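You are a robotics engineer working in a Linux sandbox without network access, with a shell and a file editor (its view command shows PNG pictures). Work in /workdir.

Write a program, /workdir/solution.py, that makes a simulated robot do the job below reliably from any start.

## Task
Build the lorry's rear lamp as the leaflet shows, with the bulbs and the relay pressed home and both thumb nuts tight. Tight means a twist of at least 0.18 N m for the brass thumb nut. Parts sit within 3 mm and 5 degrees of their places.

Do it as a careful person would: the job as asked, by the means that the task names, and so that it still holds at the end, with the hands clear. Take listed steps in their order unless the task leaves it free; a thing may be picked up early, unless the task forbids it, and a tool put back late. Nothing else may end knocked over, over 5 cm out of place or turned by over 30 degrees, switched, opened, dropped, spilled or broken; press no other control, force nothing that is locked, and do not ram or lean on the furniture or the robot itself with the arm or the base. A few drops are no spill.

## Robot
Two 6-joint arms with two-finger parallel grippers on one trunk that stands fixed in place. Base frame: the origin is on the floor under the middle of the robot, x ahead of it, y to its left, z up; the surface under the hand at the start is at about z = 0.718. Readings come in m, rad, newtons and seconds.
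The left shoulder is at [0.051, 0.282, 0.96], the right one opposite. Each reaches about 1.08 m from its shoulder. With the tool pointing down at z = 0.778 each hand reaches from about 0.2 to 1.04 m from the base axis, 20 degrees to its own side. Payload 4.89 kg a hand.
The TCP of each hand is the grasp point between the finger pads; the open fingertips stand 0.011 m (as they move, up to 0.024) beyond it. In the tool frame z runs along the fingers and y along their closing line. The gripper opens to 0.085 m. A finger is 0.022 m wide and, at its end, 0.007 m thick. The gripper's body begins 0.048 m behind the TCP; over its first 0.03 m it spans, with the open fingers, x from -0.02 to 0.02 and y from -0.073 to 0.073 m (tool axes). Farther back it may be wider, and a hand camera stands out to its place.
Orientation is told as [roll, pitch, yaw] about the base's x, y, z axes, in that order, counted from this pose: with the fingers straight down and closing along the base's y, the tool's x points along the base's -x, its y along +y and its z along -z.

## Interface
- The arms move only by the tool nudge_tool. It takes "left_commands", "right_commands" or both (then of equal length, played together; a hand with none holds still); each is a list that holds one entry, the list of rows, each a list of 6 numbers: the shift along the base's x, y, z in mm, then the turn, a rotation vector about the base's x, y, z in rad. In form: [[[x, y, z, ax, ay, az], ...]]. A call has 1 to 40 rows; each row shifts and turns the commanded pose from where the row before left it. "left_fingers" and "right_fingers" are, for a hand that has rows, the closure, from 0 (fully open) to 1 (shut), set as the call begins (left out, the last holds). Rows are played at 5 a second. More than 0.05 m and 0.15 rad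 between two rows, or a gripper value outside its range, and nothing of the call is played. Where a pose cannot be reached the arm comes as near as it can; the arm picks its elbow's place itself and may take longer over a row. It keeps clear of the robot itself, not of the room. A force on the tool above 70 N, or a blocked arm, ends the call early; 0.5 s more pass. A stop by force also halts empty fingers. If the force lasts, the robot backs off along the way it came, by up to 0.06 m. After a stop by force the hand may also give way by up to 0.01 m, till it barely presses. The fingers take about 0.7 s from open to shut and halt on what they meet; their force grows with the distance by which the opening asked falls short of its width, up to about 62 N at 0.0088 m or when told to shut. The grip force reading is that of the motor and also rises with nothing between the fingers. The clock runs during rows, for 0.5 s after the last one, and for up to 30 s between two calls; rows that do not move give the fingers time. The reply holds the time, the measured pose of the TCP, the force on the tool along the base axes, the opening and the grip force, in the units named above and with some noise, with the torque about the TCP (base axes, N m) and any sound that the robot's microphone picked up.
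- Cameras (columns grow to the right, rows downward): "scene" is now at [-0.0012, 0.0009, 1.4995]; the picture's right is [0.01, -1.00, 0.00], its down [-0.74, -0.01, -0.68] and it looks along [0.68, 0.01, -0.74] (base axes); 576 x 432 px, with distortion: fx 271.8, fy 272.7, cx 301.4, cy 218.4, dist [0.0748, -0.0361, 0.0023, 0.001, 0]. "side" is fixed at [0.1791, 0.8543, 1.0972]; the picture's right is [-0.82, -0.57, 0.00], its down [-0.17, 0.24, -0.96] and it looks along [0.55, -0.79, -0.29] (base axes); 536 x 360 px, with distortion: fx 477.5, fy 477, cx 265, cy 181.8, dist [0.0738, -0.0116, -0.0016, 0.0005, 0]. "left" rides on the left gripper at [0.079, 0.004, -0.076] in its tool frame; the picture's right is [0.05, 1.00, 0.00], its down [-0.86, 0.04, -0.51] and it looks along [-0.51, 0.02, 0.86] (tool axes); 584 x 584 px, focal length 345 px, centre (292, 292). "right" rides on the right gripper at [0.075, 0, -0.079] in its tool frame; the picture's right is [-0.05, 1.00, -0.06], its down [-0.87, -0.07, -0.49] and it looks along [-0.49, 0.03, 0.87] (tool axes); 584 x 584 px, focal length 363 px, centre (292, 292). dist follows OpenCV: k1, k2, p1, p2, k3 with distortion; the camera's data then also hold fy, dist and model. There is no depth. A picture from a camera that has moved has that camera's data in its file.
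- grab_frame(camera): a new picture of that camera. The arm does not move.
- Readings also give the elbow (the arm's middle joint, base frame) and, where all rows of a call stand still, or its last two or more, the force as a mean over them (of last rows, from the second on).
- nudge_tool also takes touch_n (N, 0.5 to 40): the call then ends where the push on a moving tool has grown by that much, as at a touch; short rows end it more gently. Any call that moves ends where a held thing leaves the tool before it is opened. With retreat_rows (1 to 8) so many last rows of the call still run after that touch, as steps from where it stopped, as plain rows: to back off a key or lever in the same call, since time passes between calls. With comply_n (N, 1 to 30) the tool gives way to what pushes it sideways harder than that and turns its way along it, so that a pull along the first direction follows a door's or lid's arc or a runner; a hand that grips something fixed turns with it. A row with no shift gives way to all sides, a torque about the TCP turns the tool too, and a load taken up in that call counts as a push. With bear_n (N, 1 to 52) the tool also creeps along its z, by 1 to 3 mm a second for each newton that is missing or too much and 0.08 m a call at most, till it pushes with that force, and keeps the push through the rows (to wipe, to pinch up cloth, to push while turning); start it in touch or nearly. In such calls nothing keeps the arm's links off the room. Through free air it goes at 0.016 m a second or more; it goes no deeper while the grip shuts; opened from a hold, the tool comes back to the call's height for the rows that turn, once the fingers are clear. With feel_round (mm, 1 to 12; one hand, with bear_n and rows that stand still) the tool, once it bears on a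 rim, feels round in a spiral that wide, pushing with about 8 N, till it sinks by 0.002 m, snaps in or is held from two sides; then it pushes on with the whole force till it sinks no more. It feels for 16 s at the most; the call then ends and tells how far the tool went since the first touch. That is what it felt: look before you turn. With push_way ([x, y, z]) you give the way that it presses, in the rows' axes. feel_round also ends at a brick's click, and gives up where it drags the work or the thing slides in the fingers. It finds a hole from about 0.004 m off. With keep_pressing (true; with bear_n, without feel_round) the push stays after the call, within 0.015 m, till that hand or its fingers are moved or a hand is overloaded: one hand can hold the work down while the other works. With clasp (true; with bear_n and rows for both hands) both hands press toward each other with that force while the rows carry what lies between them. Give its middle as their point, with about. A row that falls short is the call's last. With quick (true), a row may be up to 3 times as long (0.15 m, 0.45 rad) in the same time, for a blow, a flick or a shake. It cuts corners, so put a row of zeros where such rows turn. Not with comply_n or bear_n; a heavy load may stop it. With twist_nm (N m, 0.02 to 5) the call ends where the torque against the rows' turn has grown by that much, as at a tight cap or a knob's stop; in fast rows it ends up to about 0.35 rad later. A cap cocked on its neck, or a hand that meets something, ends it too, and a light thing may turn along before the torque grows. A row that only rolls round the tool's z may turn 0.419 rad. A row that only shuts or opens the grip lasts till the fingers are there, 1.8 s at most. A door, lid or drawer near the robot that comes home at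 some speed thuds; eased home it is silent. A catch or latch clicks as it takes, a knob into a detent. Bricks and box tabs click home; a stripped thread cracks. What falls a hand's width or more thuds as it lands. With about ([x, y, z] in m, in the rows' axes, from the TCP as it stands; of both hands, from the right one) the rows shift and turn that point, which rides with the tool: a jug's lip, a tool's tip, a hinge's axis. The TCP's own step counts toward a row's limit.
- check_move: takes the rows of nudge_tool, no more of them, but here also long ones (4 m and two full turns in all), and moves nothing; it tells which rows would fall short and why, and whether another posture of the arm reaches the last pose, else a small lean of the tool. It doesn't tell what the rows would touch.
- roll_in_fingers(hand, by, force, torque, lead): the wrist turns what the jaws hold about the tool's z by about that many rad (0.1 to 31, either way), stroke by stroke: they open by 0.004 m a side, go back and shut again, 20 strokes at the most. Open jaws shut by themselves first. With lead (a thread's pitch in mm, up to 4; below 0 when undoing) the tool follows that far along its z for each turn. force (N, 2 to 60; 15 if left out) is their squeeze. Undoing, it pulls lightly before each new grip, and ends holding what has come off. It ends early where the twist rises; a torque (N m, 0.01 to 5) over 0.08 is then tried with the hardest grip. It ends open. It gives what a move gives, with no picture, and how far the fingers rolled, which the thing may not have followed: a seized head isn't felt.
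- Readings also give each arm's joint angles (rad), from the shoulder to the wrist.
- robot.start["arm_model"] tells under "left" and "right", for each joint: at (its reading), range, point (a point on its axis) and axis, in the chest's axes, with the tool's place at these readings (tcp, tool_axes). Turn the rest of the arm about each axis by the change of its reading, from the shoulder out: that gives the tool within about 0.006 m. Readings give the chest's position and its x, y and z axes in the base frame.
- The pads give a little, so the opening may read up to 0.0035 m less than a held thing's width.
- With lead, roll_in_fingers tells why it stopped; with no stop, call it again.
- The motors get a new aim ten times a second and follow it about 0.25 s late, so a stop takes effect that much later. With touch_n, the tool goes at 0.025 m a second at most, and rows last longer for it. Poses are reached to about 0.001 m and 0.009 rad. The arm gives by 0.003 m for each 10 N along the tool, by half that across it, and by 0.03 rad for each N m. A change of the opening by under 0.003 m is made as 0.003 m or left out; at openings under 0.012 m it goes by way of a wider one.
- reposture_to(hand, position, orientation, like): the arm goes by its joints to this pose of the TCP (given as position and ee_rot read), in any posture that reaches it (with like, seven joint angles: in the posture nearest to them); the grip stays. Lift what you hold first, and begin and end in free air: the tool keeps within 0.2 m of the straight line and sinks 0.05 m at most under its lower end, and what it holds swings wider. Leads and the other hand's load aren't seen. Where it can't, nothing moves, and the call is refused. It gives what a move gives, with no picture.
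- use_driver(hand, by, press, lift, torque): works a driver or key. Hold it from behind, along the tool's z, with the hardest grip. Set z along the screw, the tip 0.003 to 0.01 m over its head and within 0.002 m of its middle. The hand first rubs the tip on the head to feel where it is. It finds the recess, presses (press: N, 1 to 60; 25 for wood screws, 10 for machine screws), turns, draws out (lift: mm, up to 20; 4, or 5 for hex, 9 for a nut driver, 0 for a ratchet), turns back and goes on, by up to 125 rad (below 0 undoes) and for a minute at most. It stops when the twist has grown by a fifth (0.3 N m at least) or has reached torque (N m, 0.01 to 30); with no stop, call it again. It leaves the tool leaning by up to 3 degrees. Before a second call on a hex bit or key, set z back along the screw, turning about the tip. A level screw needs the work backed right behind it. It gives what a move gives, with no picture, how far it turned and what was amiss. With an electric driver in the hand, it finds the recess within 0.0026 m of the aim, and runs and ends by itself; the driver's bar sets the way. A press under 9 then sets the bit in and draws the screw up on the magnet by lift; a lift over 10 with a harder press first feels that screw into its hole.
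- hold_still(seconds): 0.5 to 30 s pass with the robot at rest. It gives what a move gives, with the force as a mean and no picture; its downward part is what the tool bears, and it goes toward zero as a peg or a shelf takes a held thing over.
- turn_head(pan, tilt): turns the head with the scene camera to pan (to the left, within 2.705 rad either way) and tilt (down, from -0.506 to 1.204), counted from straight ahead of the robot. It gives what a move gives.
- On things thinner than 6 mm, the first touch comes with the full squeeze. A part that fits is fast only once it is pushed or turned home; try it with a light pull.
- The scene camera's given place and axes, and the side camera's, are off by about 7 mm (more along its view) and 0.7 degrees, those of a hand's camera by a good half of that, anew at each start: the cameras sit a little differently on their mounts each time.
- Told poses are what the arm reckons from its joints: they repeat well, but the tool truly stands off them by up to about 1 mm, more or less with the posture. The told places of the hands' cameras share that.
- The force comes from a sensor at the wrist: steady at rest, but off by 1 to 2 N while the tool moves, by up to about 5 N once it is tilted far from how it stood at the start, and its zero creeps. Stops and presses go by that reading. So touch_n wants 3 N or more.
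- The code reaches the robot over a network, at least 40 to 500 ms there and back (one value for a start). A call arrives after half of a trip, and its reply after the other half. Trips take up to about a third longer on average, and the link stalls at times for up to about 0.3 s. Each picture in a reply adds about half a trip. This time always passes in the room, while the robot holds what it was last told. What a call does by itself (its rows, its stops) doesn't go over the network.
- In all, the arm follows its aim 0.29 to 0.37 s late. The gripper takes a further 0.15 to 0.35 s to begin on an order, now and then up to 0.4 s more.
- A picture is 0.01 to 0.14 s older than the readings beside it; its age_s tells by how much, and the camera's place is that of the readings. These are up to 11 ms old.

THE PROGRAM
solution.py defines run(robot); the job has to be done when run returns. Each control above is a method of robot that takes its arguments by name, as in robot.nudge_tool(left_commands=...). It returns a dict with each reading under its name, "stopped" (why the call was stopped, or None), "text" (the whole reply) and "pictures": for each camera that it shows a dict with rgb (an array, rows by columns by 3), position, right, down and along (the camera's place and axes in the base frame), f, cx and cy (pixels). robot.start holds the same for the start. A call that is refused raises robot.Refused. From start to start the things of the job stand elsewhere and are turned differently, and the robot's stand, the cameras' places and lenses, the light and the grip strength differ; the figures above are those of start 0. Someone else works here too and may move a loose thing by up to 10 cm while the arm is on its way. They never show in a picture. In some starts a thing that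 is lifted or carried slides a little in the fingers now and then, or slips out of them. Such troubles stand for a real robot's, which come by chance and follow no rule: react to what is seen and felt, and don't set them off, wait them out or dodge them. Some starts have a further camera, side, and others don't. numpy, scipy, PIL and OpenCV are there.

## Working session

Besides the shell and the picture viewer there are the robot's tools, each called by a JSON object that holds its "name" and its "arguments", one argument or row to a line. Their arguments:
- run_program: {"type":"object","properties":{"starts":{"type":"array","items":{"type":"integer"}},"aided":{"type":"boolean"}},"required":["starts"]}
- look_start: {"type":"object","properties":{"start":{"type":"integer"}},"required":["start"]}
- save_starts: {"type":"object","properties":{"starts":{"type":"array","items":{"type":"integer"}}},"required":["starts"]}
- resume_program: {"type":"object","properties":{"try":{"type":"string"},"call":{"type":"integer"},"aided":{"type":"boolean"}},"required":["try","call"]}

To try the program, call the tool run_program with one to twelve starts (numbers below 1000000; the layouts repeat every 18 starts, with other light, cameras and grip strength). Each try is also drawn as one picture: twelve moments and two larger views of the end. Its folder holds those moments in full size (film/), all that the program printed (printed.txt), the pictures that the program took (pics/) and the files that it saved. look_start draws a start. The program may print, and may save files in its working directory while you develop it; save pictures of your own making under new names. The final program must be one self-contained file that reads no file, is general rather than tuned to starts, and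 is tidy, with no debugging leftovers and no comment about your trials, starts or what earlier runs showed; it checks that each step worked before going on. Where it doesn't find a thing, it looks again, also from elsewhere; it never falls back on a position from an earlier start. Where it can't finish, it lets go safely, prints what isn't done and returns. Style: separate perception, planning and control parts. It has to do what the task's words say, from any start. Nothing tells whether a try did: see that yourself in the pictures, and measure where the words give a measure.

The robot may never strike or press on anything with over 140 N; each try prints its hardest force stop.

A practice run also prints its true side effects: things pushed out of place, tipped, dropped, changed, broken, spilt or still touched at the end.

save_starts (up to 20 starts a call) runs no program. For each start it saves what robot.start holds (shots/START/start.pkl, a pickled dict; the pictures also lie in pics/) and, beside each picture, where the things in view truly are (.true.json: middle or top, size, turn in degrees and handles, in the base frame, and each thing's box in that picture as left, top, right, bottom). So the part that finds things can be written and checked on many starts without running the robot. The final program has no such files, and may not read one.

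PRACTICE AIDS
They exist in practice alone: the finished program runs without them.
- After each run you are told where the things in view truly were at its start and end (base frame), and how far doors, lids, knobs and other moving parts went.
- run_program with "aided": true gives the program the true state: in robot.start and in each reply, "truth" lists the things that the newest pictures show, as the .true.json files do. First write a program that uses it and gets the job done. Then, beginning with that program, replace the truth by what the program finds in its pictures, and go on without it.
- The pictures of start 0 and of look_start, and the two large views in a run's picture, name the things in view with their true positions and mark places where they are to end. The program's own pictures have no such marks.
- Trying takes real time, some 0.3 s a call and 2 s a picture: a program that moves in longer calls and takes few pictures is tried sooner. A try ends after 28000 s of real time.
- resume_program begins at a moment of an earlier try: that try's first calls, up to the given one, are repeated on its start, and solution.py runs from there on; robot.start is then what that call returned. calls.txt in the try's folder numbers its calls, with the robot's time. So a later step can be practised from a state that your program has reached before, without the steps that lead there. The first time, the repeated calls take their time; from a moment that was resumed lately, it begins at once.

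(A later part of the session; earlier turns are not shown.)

```bash
cd /workdir; cat src/a_head.py src/b_shapes.py
```

```text
"""Builds the lorry's rear lamp: reflectors, bulbs, lenses, bezel, thumb nuts, relay.

The file has five parts: geometry and the kit's shapes, perception, planning, control and the job.
Lengths are metres; the kit's drawings are in millimetres and are scaled to the kit as it is seen.
"""
import functools
import itertools
from collections import namedtuple

import cv2
import numpy as np
from scipy import ndimage, optimize
from scipy.spatial.transform import Rotation

MM = 0.001
DEG = np.pi / 180
EX, EY, EZ = np.eye(3)


# ======================================================================================
# Geometry
# ======================================================================================

def unit(v):
    return v / np.maximum(np.linalg.norm(v, axis=-1, keepdims=True), 1e-12)


def norm(v):
    return float(np.linalg.norm(v))


def cross(a, b):
    return np.array([a[1] * b[2] - a[2] * b[1], a[2] * b[0] - a[0] * b[2], a[0] * b[1] - a[1] * b[0]])


def flat(v):
    return np.asarray(v) * [1, 1, 0]


def heading(angle):
    return np.array([np.cos(angle), np.sin(angle), 0.0])


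def bearing(v):
    return float(np.arctan2(v[1], v[0]))


def wrap(angle):
    return (angle + np.pi) % (2 * np.pi) - np.pi


def turn(rotvec):
    return cv2.Rodrigues(np.asarray(rotvec, float))[0]


def rotvec_of(matrix):
    return Rotation.from_matrix(matrix).as_rotvec()


def angle_between(a, b):
    return float(np.arctan2(norm(cross(a, b)), np.dot(a, b)))


def swing(a, b):
    """The smallest rotation that takes direction a to direction b."""
    axis = cross(a, b)
    if norm(axis) < 1e-9:
        axis = cross(a, EX if abs(a[0]) < 0.9 else EY)
    return turn(unit(axis) * angle_between(a, b))


class Pose:
    """A place p and axes R (columns)."""

    def __init__(self, p=(0, 0, 0), R=np.eye(3)):
        self.p, self.R = np.array(p, float), np.array(R, float)

    x = property(lambda self: self.R[:, 0])
    y = property(lambda self: self.R[:, 1])
    z = property(lambda self: self.R[:, 2])

    def __matmul__(self, other):
        return Pose(self.p + self.R @ other.p, self.R @ other.R)

    def inverse(self):
        return Pose(-self.R.T @ self.p, self.R.T)

    def to_world(self, points):
        return np.asarray(points) @ self.R.T + self.p

    def to_local(self, points):
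        return (np.asarray(points) - self.p) @ self.R

    def shifted(self, by):
        return Pose(self.p + by, self.R)

    def turned(self, R, about=None):
        about = self.p if about is None else about
        return Pose(about + R @ (self.p - about), R @ self.R)


# ======================================================================================
# The kit and the hand as shapes
# ======================================================================================

def ring(radius, z, x=0.0, y=0.0, count=48):
    a = np.linspace(0, 2 * np.pi, count + 1)
    return np.column_stack([x + radius * np.cos(a), y + radius * np.sin(a), np.full(count + 1, float(z))])


def lathe(*profile):
    return np.vstack([ring(radius, z) for radius, z in profile])


def block(xs, ys, zs):
    return np.array(list(itertools.product(xs, ys, zs)), float)


def oblong(x, y, half_x, half_y, z):
    return np.array([(x + i * half_x, y + j * half_y, z) for i, j in ((-1, -1), (1, -1), (1, 1), (-1, 1), (-1, -1))])


def rounded_block(half_x, half_y, low, high, radius):
    ball = unit(block((-1, -0.4, 0, 0.4, 1), (-1, -0.4, 0, 0.4, 1), (-1, -0.4, 0, 0.4, 1)))
    core = np.array([half_x, half_y, (high - low) / 2]) - radius
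    return np.vstack([corner * core + radius * ball[(ball * corner >= 0).all(1)]
                      for corner in block((-1, 1), (-1, 1), (-1, 1))]) + EZ * (low + high) / 2


def inside_hull(hull, uv, margin):
    """Which pixels lie deeper than the margin inside a convex polygon."""
    sides = unit(np.roll(hull, -1, 0) - hull)
    inward = np.column_stack([-sides[:, 1], sides[:, 0]])
    return (uv @ inward.T - (hull * inward).sum(1)).min(1) > margin


class Shape:
    """Convex solids, which give a silhouette, and marks: edge lines that show from the side they face."""

    def __init__(self, size, solids=(), marks=(), middle=(0, 0, 0)):
        self.solids = [np.asarray(solid, float) * size for solid in solids]
        self.marks = [(np.asarray(line, float) * size, facing) for line, facing in marks]
        self.middle = np.array(middle, float) * size

    def edge_points(self, pose, view, spacing):
        """Points about `spacing` pixels apart on the edges, and the edges' directions, in the shape's axes."""
        eye = pose.to_local(view.eye.p)
        lines, hulls = [], []
        for solid in self.solids:
            uv = view.project(pose.to_world(solid))
            order = cv2.convexHull(uv.astype(np.float32), returnPoints=False)[:, 0]
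            hulls.append(uv[order])
            lines.append(solid[np.r_[order, order[0]]])
        lines += [line for line, facing in self.marks if unit(eye - line.mean(0)) @ facing > 0.12]
        points, directions = [np.zeros((0, 3))], [np.zeros((0, 3))]
        for index, line in enumerate(lines):
            uv = view.project(pose.to_world(line))
            length = np.r_[0, np.cumsum(np.minimum(np.linalg.norm(np.diff(uv, axis=0), axis=1), 900) + 1e-9)]
            at = np.interp(np.arange(spacing / 2, length[-1], spacing), length, np.arange(len(line)))
            piece = np.minimum(at.astype(int), len(line) - 2)
            along = line[piece + 1] - line[piece]
            here = line[piece] + along * (at - piece)[:, None]
            keep = np.full(len(here), True)
            if index < len(hulls) and len(hulls) > 1:
                pixels = view.project(pose.to_world(here))
                for hull in hulls[:index] + hulls[index + 1:]:
                    keep &= ~inside_hull(hull, pixels, 0.0)
            points.append(here[keep])
            directions.append(unit(along[keep]))
        return np.vstack(points), np.vstack(directions)


class Solid:
    """A box, or a cylinder along z, by the pose of its middle and its half sizes."""

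    def __init__(self, pose, half, is_round=False):
        self.pose, self.half, self.is_round = pose, np.array(half, float), is_round
        self.top = pose.p[2] + np.abs(pose.R[2]) @ self.half

    @classmethod
    def box(cls, extents, size=1.0):
        return cls(Pose(np.mean(extents, 1) * size), np.ptp(extents, axis=1) * size / 2)

    @classmethod
    def cylinder(cls, radius, heights, size, at=(0, 0)):
        return cls(Pose(np.r_[at, np.mean(heights)] * size), np.r_[radius, radius, np.ptp(heights) / 2] * size, True)

    def placed(self, frame, margin=0.0):
        return Solid(frame @ self.pose, self.half + margin, self.is_round)

    def corners(self):
        rim = ring(1, 0, count=12)[:-1] if self.is_round else block((-1, 1), (-1, 1), (0,))
        return self.pose.to_world(np.vstack([rim - EZ, rim + EZ]) * self.half)


class Obstacles:
    """Solids to keep clear of."""

    def __init__(self, solids):
        self.p, self.R = (np.array([getattr(solid.pose, key) for solid in solids]) for key in "pR")
        self.half, self.is_round, self.top = (np.array([getattr(solid, key) for solid in solids])
                                              for key in ("half", "is_round", "top"))

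    def distances(self, points, above=-np.inf):
        """Each point's distance from the nearest solid whose top is above that height; below zero inside one."""
        middle = points.mean(0)
        reach = np.linalg.norm(points - middle, axis=1).max()
        outside = np.abs(np.einsum("si,sij->sj", middle - self.p, self.R)) - self.half
        near = (np.linalg.norm(np.maximum(outside, 0), axis=1) < reach + 0.05) & (self.top > above)
        if not near.any():
            return np.full(len(points), 0.05)
        q, is_round = np.abs((points - self.p[near, None]) @ self.R[near]), self.is_round[near]
        q[is_round, :, 0], q[is_round, :, 1] = np.hypot(q[is_round, :, 0], q[is_round, :, 1]), 0
        q -= self.half[near, None]
        return (np.sqrt((np.maximum(q, 0) ** 2).sum(-1)) + np.minimum(q.max(-1), 0)).min(0)


OPEN = 0.085
TOOL_DOWN = np.diag([-1.0, 1.0, -1.0])


def fingertip(opening):
    """How far the fingertips stand beyond the TCP."""
    return np.sqrt(0.05715 ** 2 - (opening / 2 - 0.0056) ** 2) - 0.0332


def finger_sections(opening):
    """Cross-sections of one finger from its tip to the palm: z, half width, inner y, outer y in tool axes."""
    half, tip = opening / 2, fingertip(opening)
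    drawn = MM * np.array([(0, 11, 0, 7.5), (-8, 11, 0, 11), (-37, 11, 0, 14), (-39, 19.5, 0, 16), (-46, 19.5, -2, 32)])
    return np.vstack([drawn + [tip, 0, half, half], (-0.085, 0.0195, 0.008, 0.052 + half / 2)])


def hand_pieces(opening, margin=0.0012):
    """Convex pieces that cover the fingers and the palm, in tool axes."""
    slices = [block((-x - margin, x + margin), (inner - margin, outer + margin), (z + margin,))
              for z, x, inner, outer in finger_sections(opening)]
    fingers = [np.vstack(pair) * [1, side, 1] for pair in zip(slices, slices[1:]) for side in (1, -1)]
    return fingers + [block((-0.022, 0.022), (-0.05, 0.05), (-0.085, -0.055))]


SOCKETS = [(-80, 24), (0, 24), (80, 24)]
LENS_COLOURS = ["amber", "red", "white"]
STUDS = [(-146.5, 24), (146.5, 24)]
RELAY_SOCKET = (40, -42)
RACK_HOLES = [(-250, -35), (-250, 24), (-250, 83)]
POCKET = (340, 140)
TABLE = ((-1500, 1500), (-1500, 1500), (-100, -24))
BOARD = ((-390, 390), (-96, 204), (-24, -15))
RACK = ((-266.5, -233.5), (-52, 100), (-15, 1))
POCKET_BLOCK = ((320, 360), (120, 160), (-15, 0))
PLATE = ((-165, 165), (-66, 66), (-15, 0))
RIBS = [((x - 5, x + 5), (125, 185), (-15, -5)) for x in (-80, 80)]
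RELAY_BLOCK = ((22, 58), (-60, -24), (0, 8))
SOCKET_TOP, STUD_TOP, RELAY_SEAT = 19, 27, 8
GLOBE, BULB_TOP, RELAY_TOP, BLADES = 34, 47, 30, 11
LEAFLET_SLOPE = 60 * DEG


Grip = namedtuple("Grip", "pose width cost")


def grips_across(size, width, height, limits, pads, leans=(0, 12, 24, 35, 45, 55, 90, 135, 180), spins=(0,)):
    """Grips that close squarely across a part's axis at about this height, with the hand leaning off that axis.

    `pads` lists how far the fingertips reach past the axis and how far they are set aside towards the part's top.
    They stay within the limits of height. A grip's pose is that of the tool in the part's axes.
    """
    grips = []
    for spin, lean, (depth, aside) in itertools.product(spins, np.union1d(leans, np.negative(leans)) * DEG, pads):
        R = turn(EZ * spin * DEG) @ turn(EY * lean) @ TOOL_DOWN
        tip = EZ * height * size + R @ [aside if lean > 0 else -aside, 0, depth] * MM
        corner = 0.011 * abs(np.sin(lean))
        if np.cos(lean) > 0.1:
            tip[2] = max(tip[2], limits[0] * size + corner)
        elif np.cos(lean) < -0.1:
            tip[2] = min(tip[2], limits[1] * size - corner)
        cost = 0.15 * (pads[0][0] - depth) + 0.06 * abs(aside) + 0.5 * max(5 - abs(depth), 0) ** 2
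        grips.append(Grip(Pose(tip - R[:, 2] * fingertip(width * size), R), width * size, cost))
    return grips


def grips_along(rest, size):
    """Grips from above and from end to end, for a bulb that lies against something."""
    grips = []
    for skew, aside in ((0, 0), (0, 4), (0, -4), (12, -4), (-12, 4), (24, -5), (-24, 5)):
        width = (14.2 + 33.5 * np.cos(skew * DEG) + 7 * abs(np.sin(skew * DEG))) * size
        over = rest.inverse() @ Pose(R=turn(EZ * (skew - 90) * DEG))
        place = (aside * MM, 13 * size - width / 2, 3 * MM + fingertip(width))
        grips += [Grip(over @ Pose(place, turn(EZ * spin) @ TOOL_DOWN), width, 1.5) for spin in (0, np.pi)]
    return grips


class Kind:
    """One kind of part. Its origin is the middle of its foot, and z is its axis.

    `body` lists the solids that it fills. `tilts` are the angles between its axis and the vertical at which it
    rests on a level surface, the usual one first, and `yaws` are those at which it then looks different.
    A turn about its axis by `symmetry` degrees leaves it as it was.
    """

    def __init__(self, name, shape, body, grips, tilts, yaws=range(0, 360, 30), symmetry=15):
        self.name, self.shape, self.body, self.grips, self.tilts, self.yaws = name, shape, body, grips, tilts, yaws
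        self.spins = [Pose(R=turn(EZ * spin * DEG)) for spin in range(0, 360, symmetry)]
        self.is_round = all(solid.is_round for solid in body)
        self.points = np.vstack([solid.corners() for solid in body])
        self.radius = np.linalg.norm(self.points - shape.middle, axis=1).max()
        self.height = self.points[:, 2].max()

    def middle(self, pose):
        return pose.to_world(self.shape.middle)

    def resting(self, R, floor=np.zeros(3)):
        """The pose with these axes whose lowest point is on the floor and whose middle is over that point of it."""
        return Pose(floor - flat(R @ self.shape.middle) - EZ * (self.points @ R[2]).min(), R)

    def can_rest(self, pose):
        return np.isclose(angle_between(pose.z, EZ) / DEG, (0, *self.tilts), atol=1).any()

    def rests(self, tilts, yaws=None):
        return [self.resting(turn(EZ * yaw * DEG) @ turn(EY * tilt * DEG))
                for tilt in tilts for yaw in ([0] if self.is_round and tilt % 180 == 0 else yaws or self.yaws)]


class Kit:
    """The kit's shapes at one scale.

    The housing's origin is the middle of its plate's top, with x to the right and y away from the robot;
    the board with its racks is drawn as it lies under the housing at the start.
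    """

    def __init__(self, scale):
        self.scale = scale
        self.mm = size = scale * MM

        def drums(*steps):
            return [Solid.cylinder(radius, heights, size) for radius, heights in steps]

        def faces(way, *rings):
            return [(ring(*circle), way * EZ) for circle in rings]

        self.housing = Shape(size, [rounded_block(165, 66, -15, 0.2, 2.4)],
                             faces(1, *[(8.25, SOCKET_TOP, *at) for at in SOCKETS])
                             + [(oblong(*RELAY_SOCKET, 18, 18, RELAY_SEAT), EZ)])

        shape = Shape(size, [lathe((24.9, 0), (24.9, 24.6), (24.2, 25.8))],
                      faces(1, (23.4, 26)) + faces(0.135, (10.6, 1.5)) + faces(-1, (10.6, 0), (24.9, 0)), (0, 0, 20))
        grips = grips_across(size, 49.6, 16, (3, 23), [(10, 0), (6, 4)])
        self.reflector = Kind("reflector", shape, drums((25, (0, 26))), grips, (0, 180, 90))

        shape = Shape(size, [lathe((31.5, 0), (31.5, 3.5)), lathe((27.5, 3.5), (27.5, 52.2), (21.5, 55.6))],
                      faces(0.2, (10, 56.2), (20, 56.2)) + faces(-1, (25.5, 0), (31.5, 0)), (0, 0, 40))
        grips = grips_across(size, 55, 34, (8, 53), [(14, 0), (6, 4)])
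        self.lens = Kind("lens", shape, drums((31.5, (0, 4)), (27.5, (4, 56))), grips, (0, 180, 94.5))

        shape = Shape(size, [lathe((13, 5), (13, 14.6))],
                      faces(1, (13, 14.6), (3, 14.8)) + faces(-1, (9, 0), (3, 0), (13, 5)), (0, 0, 10))
        grips = grips_across(size, 26, 10, (3.5, 12.5), [(6, 0), (6, 4), (6, -4)])
        self.nut = Kind("thumb nut", shape, drums((9, (0, 5)), (13, (5, 15))), grips, (0, 180, 90))

        globe = lathe((7.5, 19), (11.5, 26.5), (13, GLOBE), (11.5, 41), (7, 45.5), (1, BULB_TOP))
        self.globe = Shape(size, [globe], middle=(0, 0, GLOBE))
        shape = Shape(size, [globe, lathe((5.5, 0), (7.5, 2), (7.5, 19.5))],
                      faces(99, (7.5, 19)) + faces(-99, (7.5, 19)), (0, 0, GLOBE))
        grips = grips_across(size, 25.2, GLOBE, (0, 99), [(8, 0), (8, 4), (7.5, -4), (6, -5), (4.5, 0), (3, 0)],
                             (0, 25, 35, 45, 55, 80, 100))
        grips += grips_across(size, 15, 7, (-9, 99), [(4.5, 0)], (55, 80, 100, 125))
        self.bulb = Kind("bulb", shape, drums((6.7, (0, BULB_TOP)), (11, (26, 41)), (12.4, (32, 36))), grips, (80, 172))
        self.bulb.grips += grips_along(self.bulb.rests(self.bulb.tilts)[0], size)

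        cube = rounded_block(14, 14, 0, RELAY_TOP, 2)
        blades = [((x - dx, x + dx), (y - dy, y + dy), (-BLADES, 0))
                  for x, y, dx, dy in ((-7.5, 2, 0.5, 3.15), (7.5, 2, 0.5, 3.15), (0, -7.5, 3.15, 0.5))]
        self.blades = Shape(size, [block(*blade) for blade in blades])
        body = [Solid.box(box, size) for box in [((-14, 14), (-14, 14), (0, RELAY_TOP))] + blades]
        grips = grips_across(size, 28, 17, (3.5, 27), [(9, 0), (4, 0), (-4, 0)], spins=(0, 90, 180, 270))
        shape = Shape(size, [cube], middle=(0, 0, 15))
        self.relay = Kind("relay", shape, body, grips, (90, 180, 0), range(0, 90, 18), 360)

        tab = np.array([(114, -13.5, 10), (160, -13.5, 10), (160, 13.5, 10), (114, 13.5, 10)])
        marks = faces(1, *[(radius, 10, x) for x, _ in SOCKETS for radius in (28.8, 34.2)],
                      *[(4.4, 10, x) for x, _ in STUDS]) + [(tab, EZ), (tab * [-1, 1, 1], EZ)]
        body = [Solid.cylinder(36, (0, 10), size, (x, 0)) for x, _ in SOCKETS]
        body.append(Solid.box(((-160, 160), (-13.5, 13.5), (0, 10)), size))
        grips = grips_across(size, 72, 5, (-1, 10), [(6, 4), (3, 4)], (0, 10, 20, 30), range(-45, 46, 15))
        self.bezel = Kind("bezel", Shape(size, [], marks, (0, 0, 5)), body, grips, (0,), range(0, 180, 4), 180)
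```

```bash
cd /workdir; cat src/e_parts.py
```

```text
# ======================================================================================
# Perception: the loose parts
# ======================================================================================

CONVINCING = {"reflector": 0.19, "bulb": 0.16, "lens": 0.25, "bezel": 0.25, "thumb nut": 0.3, "relay": 0.2}


class Part:
    """One part of the kit: its kind, its colour if that matters, and its pose (None while that isn't known)."""

    def __init__(self, kind, colour=None):
        self.kind, self.colour = kind, colour
        self.pose, self.seated = None, False

    middle = property(lambda self: self.kind.middle(self.pose))

    def solids(self):
        return [solid.placed(self.pose, 0 if self.seated else MM) for solid in self.kind.body] if self.pose else []

    def is_in(self, seat):
        skews = [norm(rotvec_of(self.pose.R.T @ (seat.pose @ spin).R)) for spin in self.kind.spins]
        skew = angle_between(self.pose.z, EZ) if self.kind.is_round else min(skews)
        off = self.middle - self.kind.middle(seat.pose)
        return norm(flat(off)) < 3 * MM and seat.home - 2.5 * MM < off[2] < 3 * MM and skew < 5 * DEG


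def best_views(views, point, radius, count, obstacles=None):
    """Those views that show this point and what lies round it, the nearest and steepest first."""
    def shows(view):
        if view.depth(point) < 0.05 or not view.sees(point):
            return False
        sight = point + np.arange(0.012, 0.16, 0.008)[:, None] * unit(view.eye.p - point)
        return obstacles is None or obstacles.distances(sight).min() > 0

    def merit(view):
        way = view.eye.p - point
        return view.sees(point + ring(radius, 0, count=12)).mean() ** 2 * unit(way)[2] / norm(way)

    return list(itertools.islice(filter(shows, sorted(views, key=merit, reverse=True)), count))


def mask_lenses(site, part, view):
    """Leaves the fitted lenses out of a view, as far as they stand taller than this part."""
    top = part.pose.to_world(part.kind.points)[:, 2].max()
    for lens in site.parts:
        if lens.seated and lens.kind is site.kit.lens and top < lens.pose.p[2] + lens.kind.height:
            view.hide(np.maximum(lens.solids()[-1].corners(), (-np.inf, -np.inf, top)))
    return view


def colour_of(kind, pose, views):
    """The name of the colour that a part at this pose shows."""
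    points = kind.middle(pose) + lattice(*[(axis, 0.007, 0.003) for axis in (EX, EY, EZ)])
    pixels = np.vstack([view.colours(points)[view.sees(points)] for view in views] + [np.zeros((1, 3))])
    hue, saturation, _ = cv2.cvtColor(np.float32([[np.median(pixels, axis=0)]]), cv2.COLOR_RGB2HSV)[0, 0]
    if saturation < 0.4:
        return "white"
    return "blue" if 190 < hue < 270 else "amber" if 17 < hue < 70 else "red" if not 17 < hue < 330 else "other"


def along_stripes(kit, pose, views, turns):
    """Turns a bulb about its globe until its axis runs along the streaks of light on its cap."""
    across, up = np.meshgrid(np.arange(-6.5, 6.6, 0.25), np.arange(4, 16.1, 0.25))
    turns, start, state = np.array(turns).T, pose, np.zeros(len(turns))
    for _ in range(3):
        normal, right = np.eye(len(state)), -state
        for view in views:
            front = unit(np.cross(pose.z, np.cross(view.eye.p - pose.p, pose.z)))
            side = np.cross(front, pose.z)
            points = pose.p + kit.mm * np.dstack([across, np.sqrt(7.6 ** 2 - across ** 2), up]) @ [side, front, pose.z]
            if view.sees(points).all() and abs(unit(view.eye.p - pose.p) @ pose.z) < 0.8:
                rise, slope = (g[3:-3, 3:-3] for g in np.gradient(blur(view.colours(points).mean(2), 1.5)))
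                skew = -(rise * slope).sum() / ((slope * slope).sum() + 1)
                weight = min(60 * (slope * slope).sum() / (((rise + skew * slope) ** 2).sum() + 1), 4000)
                effect = front @ turns
                normal, right = normal + weight * np.outer(effect, effect), right + weight * skew * effect
        state = state + np.linalg.solve(normal, right)
        pose = start.turned(turn(turns @ state), kit.bulb.middle(start))
    return pose


def tumbling(kind, pose):
    """The axes about which a part's turning shows."""
    return [pose.x, pose.y] if kind.is_round else [pose.x, pose.y, pose.z]


def loose(kind, pose):
    return freedoms(0.004 * np.eye(3), [0.15 * axis for axis in tumbling(kind, pose)])


def is_possible(site, kind, pose):
    """Whether a part at this pose is neither sunk into the bench nor one of those that are fitted already."""
    points = pose.to_world(kind.points[kind.points[:, 2] > -MM])
    twins = [other for other in site.parts if other.seated and other.kind is kind]
    return ((points - site.floor(points))[:, 2].min() > -6 * MM
            and all(norm(twin.middle - kind.middle(pose)) > 0.012 for twin in twins))


def fit_part(kit, kind, pose, views, shifts, turns):
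    pose, score = fit(kind.shape, pose, views, freedoms(shifts, turns))
    if kind is kit.bulb and len(turns):
        pose, _ = fit(kit.globe, along_stripes(kit, pose, views, turns), views, freedoms(shifts), (2.0, 1.3, 1.0))
    return pose, score


def refine(site, kind, pose, views):
    """Fits a part from a near guess; where it is all but flat on the surface or in a socket, it is taken to be so."""
    kit = site.kit
    pose, score = fit_part(kit, kind, pose, views, 0.005 * np.eye(3), [0.15 * axis for axis in tumbling(kind, pose)])
    middle = kind.middle(pose)
    if kind.is_round:
        tilt = min(kind.tilts, key=lambda t: abs(t * DEG - angle_between(pose.z, EZ))) * DEG
        onto = swing(pose.z, heading(bearing(pose.z)) * np.sin(tilt) + EZ * np.cos(tilt))
    else:
        onto = swing(max(np.vstack([pose.R.T, -pose.R.T]), key=lambda axis: axis[2]), EZ)
    tidy = [Pose(socket.p, swing(pose.z, EZ) @ pose.R) for socket in site.sockets(kind) if pose.z[2] > 0.8]
    tidy += [kind.resting(onto @ pose.R, site.floor(middle))] * int(norm(rotvec_of(onto)) < (10 if kind is kit.bulb else 25) * DEG)
    for level in tidy:
        if norm(kind.middle(level) - middle) < 6 * MM:
            turns = [] if kind.is_round and abs(level.z[2]) > 0.99 else [0.15 * EZ]
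            level, level_score = fit_part(kit, kind, level, views, [0.004 * EX, 0.004 * EY], turns)
            if level_score > (0.6 if kind is kit.bulb else 0.82) * score:
                return level, level_score
    return pose, score


def blades_seen(kit, pose, view):
    """The evidence for the relay's blades, as far as its case doesn't hide them."""
    line = Outline(kit.blades, pose, view)
    case = cv2.convexHull(view.project(pose.to_world(kit.relay.shape.solids[0])).astype(np.float32))[:, 0]
    hidden = inside_hull(case, line.uv, -3) & (pose.to_local(view.eye.p)[2] > 0)
    return (line.evidence(line.uv, 1.0) - 0.15)[~hidden & (pose.to_local(line.points)[:, 2] < -MM)].sum()


def label_seen(kit, pose, view):
    """The evidence for the short and the long line of print on the relay's top."""
    top = floor_grid(Pose(EZ * RELAY_TOP), (-12, 12.1), (-8, 8.1), 0.5)
    x, y, points = top[..., 0], top[..., 1], pose.to_world(top * kit.mm)
    if unit(view.eye.p - points[0, 0]) @ pose.z < 0.35 or not view.sees(points).all():
        return 0.0
    lines = np.float32((np.abs(np.abs(y) - 2.5) < 1.6) & (np.abs(x) < np.where(y > 0, 4.5, 10)))
    likeness = cv2.matchTemplate(blur(view.colours(points)[..., 0], 1.5), blur(lines, 1.5)[3:-3, 3:-3], cv2.TM_CCOEFF_NORMED)
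    return 100 * (max(likeness.max(), 0.4) - 0.6)


def right_way_round(site, pose, views):
    """Turns the relay's all but cubic case the way that its blades and label show. Gives its pose and match."""
    kit = site.kit

    def merit(at):
        points = at.to_world(kit.relay.points)
        sunk = max(0, (site.floor(points) - points)[:, 2].max() / MM - 3)
        return sum(blades_seen(kit, at, view) + label_seen(kit, at, view) for view in views) - 5 * sunk - norm(at.R - pose.R)

    ways = [pose.turned(pose.R @ way @ pose.R.T, kit.relay.middle(pose))
            for way in Rotation.create_group("O").as_matrix()]
    return max((refine(site, kit.relay, way, views) for way in ways), key=lambda found: merit(found[0]))


def pin_down(site, kind, guess, views):
    """Fits a part from a rough guess, also where it leans on an edge. Gives its pose and match."""
    about, starts = kind.middle(guess), [guess]
    leans = [heading(angle) * 14 * DEG for angle in np.arange(8) * np.pi / 4]
    if kind is site.kit.bulb:
        leans = [EZ * yaw * DEG for yaw in range(20, 360, 20)]
    elif kind is site.kit.bezel:
        leans = lattice((EZ, 2.5 * DEG, 1.2 * DEG), (guess.y, 10 * DEG, 3.2 * DEG))
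        starts = [guess.shifted(guess.x * x * site.kit.mm) for x, _ in SOCKETS]
    guesses = starts + [start.turned(turn(lean), about) for start in starts for lean in leans]
    ray = unit(views[0].eye.p - about)
    shifts = lattice((EX, 4.6 * MM, 1.5 * MM), (EY, 4.6 * MM, 1.5 * MM), (ray, 0.0121, 0.003))
    pose, _ = search(kind.shape, guesses, views, shifts, functools.partial(loose, kind))
    return refine(site, kind, pose, views)


def any_way_up(site, kind, near, views):
    """The likeliest fits of a part that lies somehow within a few centimetres of this point."""
    turns = [turn(EZ * yaw) @ turn(EY * tilt) for tilt in np.arange(0, 181, 20) * DEG
             for yaw in np.linspace(0, 2 * np.pi, 1 + round(15 * np.sin(tilt)), endpoint=False)]
    shifts = lattice((EX, 0.025, 0.003), (EY, 0.025, 0.003), (unit(views[0].eye.p - near), 0.021, 0.005))
    guesses = likeliest(kind.shape, [Pose(near - R @ kind.shape.middle, R) for R in turns], views, shifts, 2.0, 7.0)
    guesses = [fit(kind.shape, guess, views, loose(kind, guess), (4.0, 2.5, 1.5))[0] for guess in guesses]
    guesses.sort(key=lambda guess: -explained(kind.shape, guess, views))
    end_for_end = guesses[0] @ Pose(EZ * kind.height, turn(EX * np.pi))
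    return [refine(site, kind, guess, views) for guess in guesses[:6] + [end_for_end]]


def look_into(site, kind, guess, views):
    """Fits a part that may have tumbled from the guess. Gives its pose and match.

    A pose that is unlike the guess, or in which the part can't rest by itself, needs more evidence.
    """
    def merit(found):
        as_expected = found[0].z @ guess.z > 0.85
        return is_possible(site, kind, found[0]) * explained(kind.shape, found[0], views) * (1.25 if as_expected else 1)

    fits = [pin_down(site, kind, guess, views)]
    if kind is not site.kit.bezel:
        fits += [found for found in any_way_up(site, kind, kind.middle(guess), views) if merit(found) > 1.2 * merit(fits[0])]
    pose, score = max(fits, key=merit)
    if kind is site.kit.relay:
        pose, score = right_way_round(site, pose, views)
    return pose, score * (merit((pose, score)) > (18 if kind.can_rest(pose) else 42))


def examine(site, part, views):
    """A part's pose as close views show it, or None if they don't show it near where it was thought to be."""
    pose, score = look_into(site, part.kind, part.pose, [mask_lenses(site, part, view) for view in views])
    if score > CONVINCING[part.kind.name] and part.colour in (None, colour_of(part.kind, pose, views)):
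        return pose
    return None


def sightings(site, kind, views, tiles, guesses):
    """Rough poses at which the pictures may show a part of this kind, the likeliest first."""
    square = lattice((site.frame.x, 0.049, 0.003), (site.frame.y, 0.049, 0.003))
    side, found = round(len(square) ** 0.5), []
    for tile in tiles:
        shown, shifts = best_views(views, tile, 0.065, 2), site.floor(tile + square) - tile
        poses = [guess.shifted(tile) for guess in guesses]
        scores = np.array([scan(kind.shape, pose, shown, shifts, 1.8, 7.0) for pose in poses])
        best = scores.max(0)
        peaks = (ndimage.maximum_filter(best.reshape(side, side), 11).ravel() == best) & (best > 0.04)
        found += [(best[i], poses[scores[:, i].argmax()].shifted(shifts[i])) for i in np.flatnonzero(peaks)]
    return [pose for _, pose in sorted(found, key=lambda sighting: -sighting[0])]


def shine(pose, views):
    """The contrast on a bulb's cap, from 0 to 1."""
    points = pose.to_world(lattice((EX, 0.005, 0.001), (EY, 0.005, 0.001), (EZ, 0.006, 0.002)) + 0.01 * EZ)
    dark, light = np.array([np.percentile(view.colours(points).mean(1), (8, 92)) for view in views]).T
    return float(np.median((light - dark) / (light + 10)))


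def find_parts(site, parts, views, tiles, thorough=False, ruled_out=()):
    """Searches the tiles for these parts, all of one kind, and notes where they are likely to be.

    A thorough search also finds what lies another way up or on top of something.
    """
    kit, kind, obstacles, spots, fits = site.kit, parts[0].kind, site.obstacles(), list(ruled_out), []
    holders = site.holders.get(kind, [])
    lifts = (0, 10, 24, 56) if thorough else (np.ptp(RIBS[0][2]) * (kind is kit.bezel),)
    rests = [rest.shifted(EZ * lift * kit.mm) for rest in kind.rests(kind.tilts[:None if thorough else 1]) for lift in lifts]
    for guess in holders + sightings(site, kind, views, tiles, rests):
        spot = kind.middle(guess)
        if obstacles.distances(spot[None])[0] < -2 * MM or any(norm(spot - other) < 0.012 for other in spots):
            continue
        shown = best_views(views, spot, kind.radius, 3, obstacles)
        if shown and any(part.colour in (None, colour_of(kind, guess, shown)) for part in parts):
            pose, score = (look_into if thorough else pin_down)(site, kind, guess, shown)
            if score > 0.8 * CONVINCING[kind.name] and all(norm(kind.middle(pose) - other) > 0.006 for other in ruled_out):
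                weight = (1 if kind.can_rest(pose) else 0.7) * (0.5 + shine(pose, shown) if kind is kit.bulb else 1)
                fits.append((weight * explained(kind.shape, pose, shown) / len(shown), pose, colour_of(kind, pose, shown)))
            spots.append(spot)
            if len(spots) > len(ruled_out) + len(holders) + 3 * len(parts) + 8:
                break
    for _, pose, colour in sorted(fits, key=lambda found: -found[0]):
        part = next((part for part in parts if not part.pose and part.colour in (None, colour)), None)
        if part and site.obstacles().distances(kind.middle(pose)[None])[0] > -2 * MM:
            part.pose = pose


def seen_at(kit, kind, pose, view):
    """Whether one picture shows a part within about two millimetres of this pose."""
    shape = kit.globe if kind is kit.bulb else kind.shape
    ray = unit(kind.middle(pose) - view.eye.p)
    across = unit(cross(ray, view.eye.y))
    found, score = fit(shape, pose, [view], freedoms([0.002 * across, 0.002 * cross(ray, across)]))
    return score > 0.6 * CONVINCING[kind.name] and norm(found.p - pose.p) < 2.2 * MM
```

```bash
cd /workdir; cat src/c_edges.py src/d_site.py
```

```text
# ======================================================================================
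# Perception: pictures and the fitting of shapes to their edges
# ======================================================================================

def sample(image, uv):
    """Bilinear look-up at pixel places of any array shape; zero outside the image."""
    places = np.ascontiguousarray(uv, np.float32).reshape(-1, 2)
    count = len(places)
    places = np.pad(places, ((0, -count % 1024 or 1024 * (count == 0)), (0, 0)))
    values = cv2.remap(image, places.reshape(-1, 1024, 2), None, cv2.INTER_LINEAR)
    return values.reshape((-1,) + image.shape[2:])[:count].reshape(np.shape(uv)[:-1] + image.shape[2:])


def blur(image, sigma):
    return cv2.GaussianBlur(image, (0, 0), sigma) if sigma else image


def edge_field(rgb):
    """Sharp edges as (cos 2a, sin 2a) of their normal's angle a, near length 1 whatever their contrast."""
    r, g, b = np.moveaxis(rgb.astype(np.float32), 2, 0)
    xx = xy = yy = 0
    for channel in ((r + g + b) / 3, (r - b) / 2, (2 * g - r - b) / 4):
        band = blur(channel, 0.9) - 0.8 * blur(channel, 3.0)
        gx, gy = (cv2.Scharr(band, cv2.CV_32F, i, 1 - i) / 32 for i in (1, 0))
        grain = np.hypot(np.percentile(np.hypot(gx, gy)[:len(gx) // 2], 40), 0.15) ** 2
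        xx, xy, yy = xx + gx * gx / grain, xy + gx * gy / grain, yy + gy * gy / grain
    strength = (xx + yy).astype(np.float32)
    peak = cv2.dilate(strength, cv2.getStructuringElement(cv2.MORPH_ELLIPSE, (5, 5)))
    return (np.dstack([xx - yy, 2 * xy]) / (peak + 30)[..., None]).astype(np.float32)


class View:
    """One picture with its camera. `clear` is 1 where the hand's own fingers don't hide the room."""

    def __init__(self, picture, mount_error=Pose(), tool=None, opening=None):
        self.rgb = np.ascontiguousarray(picture["rgb"])
        axes = np.array([picture["right"], picture["down"], picture["along"]], float).T
        self.told = Pose(picture["position"], Rotation.from_matrix(axes).as_matrix())
        self.eye = self.told @ mount_error
        self.f = np.array([picture["f"], picture.get("fy", picture["f"])], float)
        self.centre = np.array([picture["cx"], picture["cy"]]) - 0.5
        self.distortion = picture.get("dist")
        self.tool, self.opening = tool, opening
        self.clear = np.zeros(self.rgb.shape[:2], np.uint8)
        self._edges = {}
        self.mask_hand()

    def mask_hand(self):
        self.clear[3:-3, 3:-3] = 1
        if self.tool is not None:
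            for piece in hand_pieces(self.opening):
                self.hide(self.tool.to_world(piece))

    def hide(self, points):
        """Leaves out the part of the picture that the hull of these points covers."""
        points = points[self.depth(points) > 0.01]
        if len(points) > 2:
            hull = cv2.convexHull(np.clip(self.project(points), -9000, 9000).round().astype(np.int32))
            cv2.fillConvexPoly(self.clear, hull, 0)

    def depth(self, points):
        return (points - self.eye.p) @ self.eye.z

    def project(self, points):
        q = self.eye.to_local(points)
        xy = q[..., :2] / np.maximum(q[..., 2:], 1e-4)
        if self.distortion is not None:
            r2 = np.minimum((xy * xy).sum(-1, keepdims=True), 2.5)
            xy = xy * (1 + self.distortion[0] * r2 + self.distortion[1] * r2 * r2)
        return xy * self.f + self.centre

    def sees(self, points):
        return sample(self.clear, self.project(points)) > 0

    def colours(self, points):
        return sample(self.rgb, self.project(points)).astype(np.float32)

    def edges(self, spread=0.0):
        if spread not in self._edges:
            self._edges[spread] = (blur(self.edges(), spread) * np.float32(np.hypot(1, spread)) if spread
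                                   else edge_field(self.rgb))
        return self._edges[spread]


class Outline:
    """The visible edges of a shape in one view: points in the room, their pixels and picture normals."""

    def __init__(self, shape, pose, view, spacing=2.5, whole=False):
        local, along = shape.edge_points(pose, view, spacing)
        points = pose.to_world(local)
        uv = view.project(points)
        tangent = unit(view.project(pose.to_world(local + 1e-4 * along)) - uv)
        keep = np.full(len(uv), True) if whole else sample(view.clear, uv) > 0
        self.view, self.share = view, keep.mean() if len(keep) else 0.0
        self.points, self.uv = points[keep], uv[keep]
        self.normal = tangent[keep][:, ::-1] * [1, -1]
        nx, ny = self.normal.T
        self.code = np.stack([nx * nx - ny * ny, 2 * nx * ny], -1).astype(np.float32)

    def evidence(self, uv, spread=0.0):
        return (sample(self.view.edges(spread), uv) * self.code).sum(-1)

    def support(self, evidence):
        """The mean evidence in the direction of edge that has the least, so that stripes don't pass for a part."""
        weights = np.exp(2 * self.code @ ring(1, 0, count=6)[:-1, :2].T).astype(np.float32)
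        return (evidence @ (weights / weights.sum(0))).min(-1)

    def pull(self):
        """Pixels along the normal for each metre that a point moves along the base axes."""
        eye = self.view.eye
        q = eye.to_local(self.points)
        n = self.normal * self.view.f
        return np.column_stack([n, -(n * q[:, :2]).sum(1) / q[:, 2]]) / q[:, 2:] @ eye.R.T


def match(shape, pose, views):
    """How well the pictures' edges bear the shape out, from about 0 to 1."""
    lines = [line for line in (Outline(shape, pose, view) for view in views) if line.share > 0.25]
    if not lines:
        return 0.0
    scores = [line.support(line.evidence(line.uv)) for line in lines]
    return float(np.average(scores, weights=[line.share for line in lines]))


def explained(shape, pose, views):
    """How much of the pictures' edges the shape accounts for."""
    return sum((line.evidence(line.uv) - 0.15).sum() for line in (Outline(shape, pose, view) for view in views))


def scan(shape, pose, views, shifts, spread=1.0, spacing=5.0):
    """The match for each of many small shifts of the pose."""
    total, weight = np.zeros(len(shifts)), np.full(len(shifts), 0.2)
    for view in views:
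        line = Outline(shape, pose, view, spacing, whole=True)
        if len(line.uv):
            slopes = np.array([view.project(line.points + MM * axis) - line.uv for axis in np.eye(3)]) / MM
            uv = (shifts.astype(np.float32) @ slopes.reshape(3, -1).astype(np.float32)).reshape(len(shifts), -1, 2)
            uv += line.uv.astype(np.float32)
            seen = sample(view.clear, uv)
            total += line.support(line.evidence(uv, spread) * seen)
            weight += seen.mean(1)
    return total / weight


def freedoms(shifts=(), turns=()):
    """Ways in which a fit may move a pose; each vector's length is how far it is expected to."""
    return np.array([np.r_[v, 0, 0, 0] for v in shifts] + [np.r_[0, 0, 0, v] for v in turns], float).T


def solve_on_edges(lines, jacobian, state, window):
    """One robust step for unknowns with unit priors: each outline point goes to its likeliest edge."""
    offsets = np.arange(-2.5 * window - 1, 2.5 * window + 1.1, 1.0)
    profile = np.hstack([line.evidence(line.uv + offsets[:, None, None] * line.normal) for line in lines]).T
    before, here, after = profile[:, :-2], profile[:, 1:-1], profile[:, 2:]
    height = np.where((here >= before) & (here > after) & (here > 0.1), here, 0)
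    place = offsets[1:-1] + np.clip(0.5 * (after - before) / np.maximum(2 * here - before - after, 1e-6), -0.5, 0.5)
    rows, step = np.arange(len(profile)), np.zeros(len(state))
    for width in window * np.array([1.0, 0.8, 0.6, 0.5]):
        miss = place - (jacobian @ step)[:, None]
        liking = height / (1 + (miss / width) ** 2)
        best = liking.argmax(1)
        weighted = jacobian.T * liking[rows, best] ** 2 / (1 + window ** 2)
        step = np.linalg.solve(weighted @ jacobian + np.eye(len(state)), weighted @ place[rows, best] - state)
    return step


def fit(shape, pose, views, free, windows=(3.0, 2.0, 1.3, 1.0), about=None):
    """Moves the pose within its freedoms until the outline lies on the edges. Gives the pose and its match."""
    start, state = pose, np.zeros(free.shape[1])
    about = pose.to_world(shape.middle) if about is None else about
    for window in windows:
        lines = [line for line in (Outline(shape, pose, view) for view in views) if len(line.uv) > 8]
        if not lines:
            return pose, 0.0
        pulls, points = np.vstack([line.pull() for line in lines]), np.vstack([line.points for line in lines])
        jacobian = np.hstack([pulls, np.cross(points - about - (free @ state)[:3], pulls)]) @ free
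        state = state + solve_on_edges(lines, jacobian, state, window)
        twist = free @ state
        pose = start.turned(turn(twist[3:]), about).shifted(twist[:3])
    return pose, match(shape, pose, views)


def lattice(*reaches):
    """All sums of steps along the given (direction, reach, step) triples."""
    runs = [np.outer(np.arange(-int(reach / step), int(reach / step) + 1) * step, way) for way, reach, step in reaches]
    total = np.zeros((1, 3))
    for run_ in runs:
        total = (total[:, None] + run_[None]).reshape(-1, 3)
    return total


def likeliest(shape, guesses, views, shifts, spread=1.0, spacing=5.0):
    """Each guess at its best shift, the best match first."""
    scans = [(scan(shape, guess, views, shifts, spread, spacing), guess) for guess in guesses]
    return [guess.shifted(shifts[scores.argmax()]) for scores, guess in sorted(scans, key=lambda found: -found[0].max())]


def search(shape, guesses, views, shifts, free, spread=1.0, spacing=5.0):
    """Scans round each guess, fits the best few and gives the best pose with its match."""
    fits = [fit(shape, pose, views, free(pose) if callable(free) else free)
            for pose in likeliest(shape, guesses, views, shifts, spread, spacing)[:3]]
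    return max(fits, key=lambda found: found[1])


# ======================================================================================
# Perception: the housing, and the hand cameras' true mounts
# ======================================================================================

def floor_grid(frame, xs, ys, step):
    """Points of a level grid in a frame, as an image with the frame's y along its rows."""
    x, y = np.meshgrid(np.arange(*xs, step), np.arange(*ys, step))
    return frame.to_world(np.stack([x, y, np.zeros_like(x)], -1))


def spot_housing(view, height):
    """The dark housing on its wooden board in a wide picture: a rough pose and how well it matches."""
    step, best = 0.004, (None, -1.0)
    local = floor_grid(Pose(), (-0.42, 0.42), (-0.14, 0.2), step) / (0.97 * MM)

    def within(box):
        return ((local[..., :2] > [box[0][0], box[1][0]]) & (local[..., :2] < [box[0][1], box[1][1]])).all(-1)

    pattern = np.dstack([within(BOARD) & ~within(PLATE), ~within(PLATE)]).astype(np.float32)
    for yaw in np.arange(-120, -59, 1.5) * DEG:
        frame = Pose((0.7, 0, height), turn(EZ * yaw))
        grid = floor_grid(frame, (-0.8, 0.8), (-0.45, 0.5), step)
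        red, green, blue = np.moveaxis(np.log(view.colours(grid) + 25), 2, 0)
        warm = np.clip(2 * (red - blue - np.median(red - blue)), 0, 1)
        light = np.clip(1 + 2 * (green - np.median(green)), 0, 1)
        scores = cv2.matchTemplate(np.dstack([warm, light]), pattern, cv2.TM_CCOEFF_NORMED)
        _, score, _, (column, row) = cv2.minMaxLoc(scores)
        if score > best[1]:
            best = Pose(grid[row, column] + frame.R @ [0.42, 0.14, 0], frame.R), score
    return best


def housing_in(view, kit, guess, reach):
    """The housing as one picture alone shows it."""
    ray = unit(guess.p - view.eye.p)
    guesses = [guess.turned(turn(EZ * yaw * DEG)).shifted(ray * depth * MM)
               for yaw in (-3, -1.5, 0, 1.5, 3) for depth in range(-30, 31, 6)]
    shifts = lattice((guess.x, reach, 2.5 * MM), (guess.y, reach, 2.5 * MM))
    pose, _ = search(kit.housing, guesses, [view], shifts, freedoms(0.02 * np.eye(3), 0.03 * np.eye(3)),
                     spread=2.5, spacing=12)
    return fit(kit.housing, pose, [view], freedoms(0.02 * np.eye(3), 0.03 * np.eye(3)))


def calibrate(views, guess):
    """Finds the one camera mount, housing pose and kit scale that explain all pictures of the housing.

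    Gives the mount's error, the pose, the scale and each picture's match.
    """
    kit = Kit(0.97)
    sigma = np.r_[[0.01] * 3, [0.02] * 3, [0.1] * 3, 0.2, 0.1]

    def unpack(state):
        v = state * sigma
        return Pose(v[:3], turn(v[3:6])), guess.turned(turn(EZ * v[9])).shifted(v[6:9]), kit.scale * (1 + v[10])

    def misses(state, lines, drawn):
        mount, pose, scale = unpack(state)
        for view in views:
            view.eye = view.told @ mount
        return np.concatenate([((line.view.project(pose.to_world(points * scale)) - line.uv) * line.normal).sum(1)
                               for line, points in zip(lines, drawn)])

    alone = [(view, *housing_in(view, kit, guess, 0.04)) for view in views]
    alone = [(Outline(kit.housing, pose, view, 10), pose) for view, pose, score in alone if score > 0.4]
    if len(alone) < 4:
        return Pose(), guess, kit.scale, np.zeros(len(views))
    drawn = [pose.to_local(line.points) / kit.scale for line, pose in alone]
    state = np.zeros(len(sigma))
    for loss in ("soft_l1", "cauchy"):
        state = optimize.least_squares(misses, state, args=([line for line, _ in alone], drawn), loss=loss).x
    for window in (3.0, 2.0, 1.3, 1.0, None):
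        mount, pose, scale = unpack(state)
        shape = Kit(scale).housing
        for view in views:
            view.eye = view.told @ mount
            view.mask_hand()
        if window:
            lines = [Outline(shape, pose, view) for view in views]
            drawn = [pose.to_local(line.points) / scale for line in lines]
            jacobian = np.column_stack([misses(state + 1e-4 * way, lines, drawn) / 1e-4 for way in np.eye(len(state))])
            state = state + solve_on_edges(lines, jacobian, state, window)
    return mount, pose, scale, np.array([match(shape, pose, [view]) for view in views])


class Place:
    """Where a part comes to rest. The other figures are heights above that pose.

    The part enters its seat at `rim`, is safely in below `inside`, is let go at `release` and is fast at `home`.
    The bezel meets a second rim at `ledge`.
    """

    def __init__(self, pose, rim=0.01, inside=0.05, release=0.0, home=0.0, ledge=None):
        self.pose, self.rim, self.inside, self.release, self.home, self.ledge = pose, rim, inside, release, home, ledge

    def at(self, height):
        return self.pose.shifted(EZ * height)


class Site:
    """The table as far as it is known: the board, the housing on it, the things round them and the kit's parts."""

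    def __init__(self, frame, kit):
        self.frame, self.housing, self.kit = frame, frame, kit
        self.parts = ([Part(kit.bezel)] + [Part(kit.lens, colour) for colour in LENS_COLOURS] + [Part(kit.relay, "blue")]
                      + [Part(kind) for kind in [kit.reflector] * 3 + [kit.nut] * 2 + [kit.bulb] * 3])
        behind_board = self.at(0, BOARD[1][1], TABLE[2][1]) @ Pose(R=turn(EX * LEAFLET_SLOPE))
        self.others = [Solid.box(((-280, 280), (0, 330), (-200, 0)), MM).placed(behind_board)]
        self.bench = [Solid.box(box, kit.mm).placed(frame) for box in [TABLE, BOARD, RACK, POCKET_BLOCK] + RIBS]
        self.body = ([Solid.box(box, kit.mm) for box in (PLATE, RELAY_BLOCK)]
                     + [Solid.cylinder(10.4, (0, SOCKET_TOP), kit.mm, at) for at in SOCKETS]
                     + [Solid.cylinder(3, (0, STUD_TOP), kit.mm, at) for at in STUDS])

        def seats(spots, rest, **heights):
            return [Place(self.at(*spot, rest), **{name: (z - rest) * kit.mm for name, z in heights.items()})
                    for spot in spots]

        self.seats = {kit.reflector: seats(SOCKETS, 0, rim=SOCKET_TOP, inside=11),
                      kit.bulb: seats(SOCKETS, 2.5, rim=SOCKET_TOP, inside=7.5, release=10, home=0.5),
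                      kit.lens: seats(SOCKETS, 0, rim=26, inside=16),
                      kit.bezel: seats(SOCKETS[1:2], 4, rim=56, ledge=STUD_TOP, inside=9),
                      kit.nut: seats(STUDS, 20.7, rim=STUD_TOP, inside=24.5, home=14),
                      kit.relay: seats([RELAY_SOCKET], 14.5, rim=RELAY_SEAT + BLADES, inside=16, home=RELAY_SEAT + 0.5)}
        self.holders = {kit.bulb: [self.at(*hole, -12) for hole in RACK_HOLES], kit.relay: [self.at(*POCKET)]}
        self.cradle = self.at(0, np.mean(RIBS[0][1]), RIBS[0][2][1])

    def move_housing(self, pose):
        """Notes the housing's new pose, and moves its seats and what is in them along."""
        motion, self.housing = pose @ self.housing.inverse(), pose
        for thing in itertools.chain(*self.seats.values(), (part for part in self.parts if part.seated)):
            thing.pose = motion @ thing.pose

    def sockets(self, kind):
        """The poses at which something holds a part of this kind upright."""
        seated = [seat.at(height) for seat in self.seats[kind] for height in {0, seat.home}]
        return self.holders.get(kind, []) + seated

    def at(self, x, y, z=0):
        """The pose at these millimetres of the kit's drawing."""
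        return Pose(self.frame.to_world(np.r_[x, y, z] * self.kit.mm), self.frame.R)

    def floor(self, points):
        """The points of the table, the board or the housing's plate that lie under these."""
        height = self.at(0, 0, TABLE[2][1]).p[2]
        for frame, (xs, ys, zs) in ((self.frame, BOARD), (self.housing, PLATE)):
            q = frame.to_local(points)[..., :2] / self.kit.mm
            over = ((q > (xs[0], ys[0])) & (q < (xs[1], ys[1]))).all(-1)
            height = np.where(over, frame.p[2] + zs[1] * self.kit.mm, height)
        return flat(points) + height[..., None] * EZ

    def obstacles(self, without=None):
        return Obstacles(self.bench + self.others + [solid.placed(self.housing) for solid in self.body]
                         + [solid for part in self.parts if part is not without for solid in part.solids()])

    def skyline(self):
        """Obstacles that hold wherever the loose parts are."""
        return Obstacles(self.others + [Solid.box((*TABLE[:2], (-100, 56)), self.kit.mm).placed(self.frame)])


def housing_near(site, views, reach):
    """The housing's pose if the pictures show it within this reach of where it last was, or else None."""
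    last = site.housing
    guesses = [last.turned(turn(yaw)) for yaw in lattice((EZ, 4 * reach, 1.5 * DEG))]
    free = freedoms([0.005 * EX, 0.005 * EY], [0.03 * EZ])
    pose, score = search(site.kit.housing, guesses, views, lattice((EX, reach, 0.003), (EY, reach, 0.003)), free, 2.5, 14)
    return pose if score > 0.3 else None


def find_leaflet(site, views):
    """The leaflet on its stand behind the board, as a solid."""
    sheet = Shape(MM, [], [(oblong(0, 150, 210, 150, 0), EZ)], (0, 100, 0))
    foot = site.at(0, BOARD[1][1] + 30)
    guesses = [foot @ Pose(R=turn(EZ * yaw * DEG) @ turn(EX * LEAFLET_SLOPE)) for yaw in range(-8, 9)]
    free = freedoms([0.01 * EX, 0.01 * EY], [0.02 * EZ])
    pose, _ = search(sheet, guesses, views, lattice((foot.x, 0.08, 0.004), (foot.y, 0.04, 0.003)), free, 2.0, 15)
    return Solid.box(((-215, 215), (-10, 310), (-200, 5)), MM).placed(pose)


def find_cloth(site, view):
    """The teal cloth that lies beside the board, as slices: low ones to its hem and high ones within."""
    step = 0.012
    grid = floor_grid(site.at(0, 0, TABLE[2][1]), (-0.8, 0.8), (-0.35, 0.35), step)
    red, green, blue = np.moveaxis(np.log(view.colours(grid + 0.015 * EZ) + 10), 2, 0)
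    teal = (green - red - np.median(green - red) > 0.25) & (np.abs(green - blue - np.median(green - blue)) < 0.25)
    inward = ndimage.distance_transform_edt(ndimage.binary_opening(ndimage.binary_closing(teal), iterations=2))
    solids = []
    for inset, height in ((0, 0.025), (2, 0.065)):
        for row, columns in ndimage.find_objects(ndimage.label(inward > inset, [[0] * 3, [1] * 3, [0] * 3])[0]):
            cells = grid[row, columns][0]
            solids.append(Solid(Pose(cells.mean(0), site.frame.R), (len(cells) * step / 2, step / 2, height)))
    return solids
```

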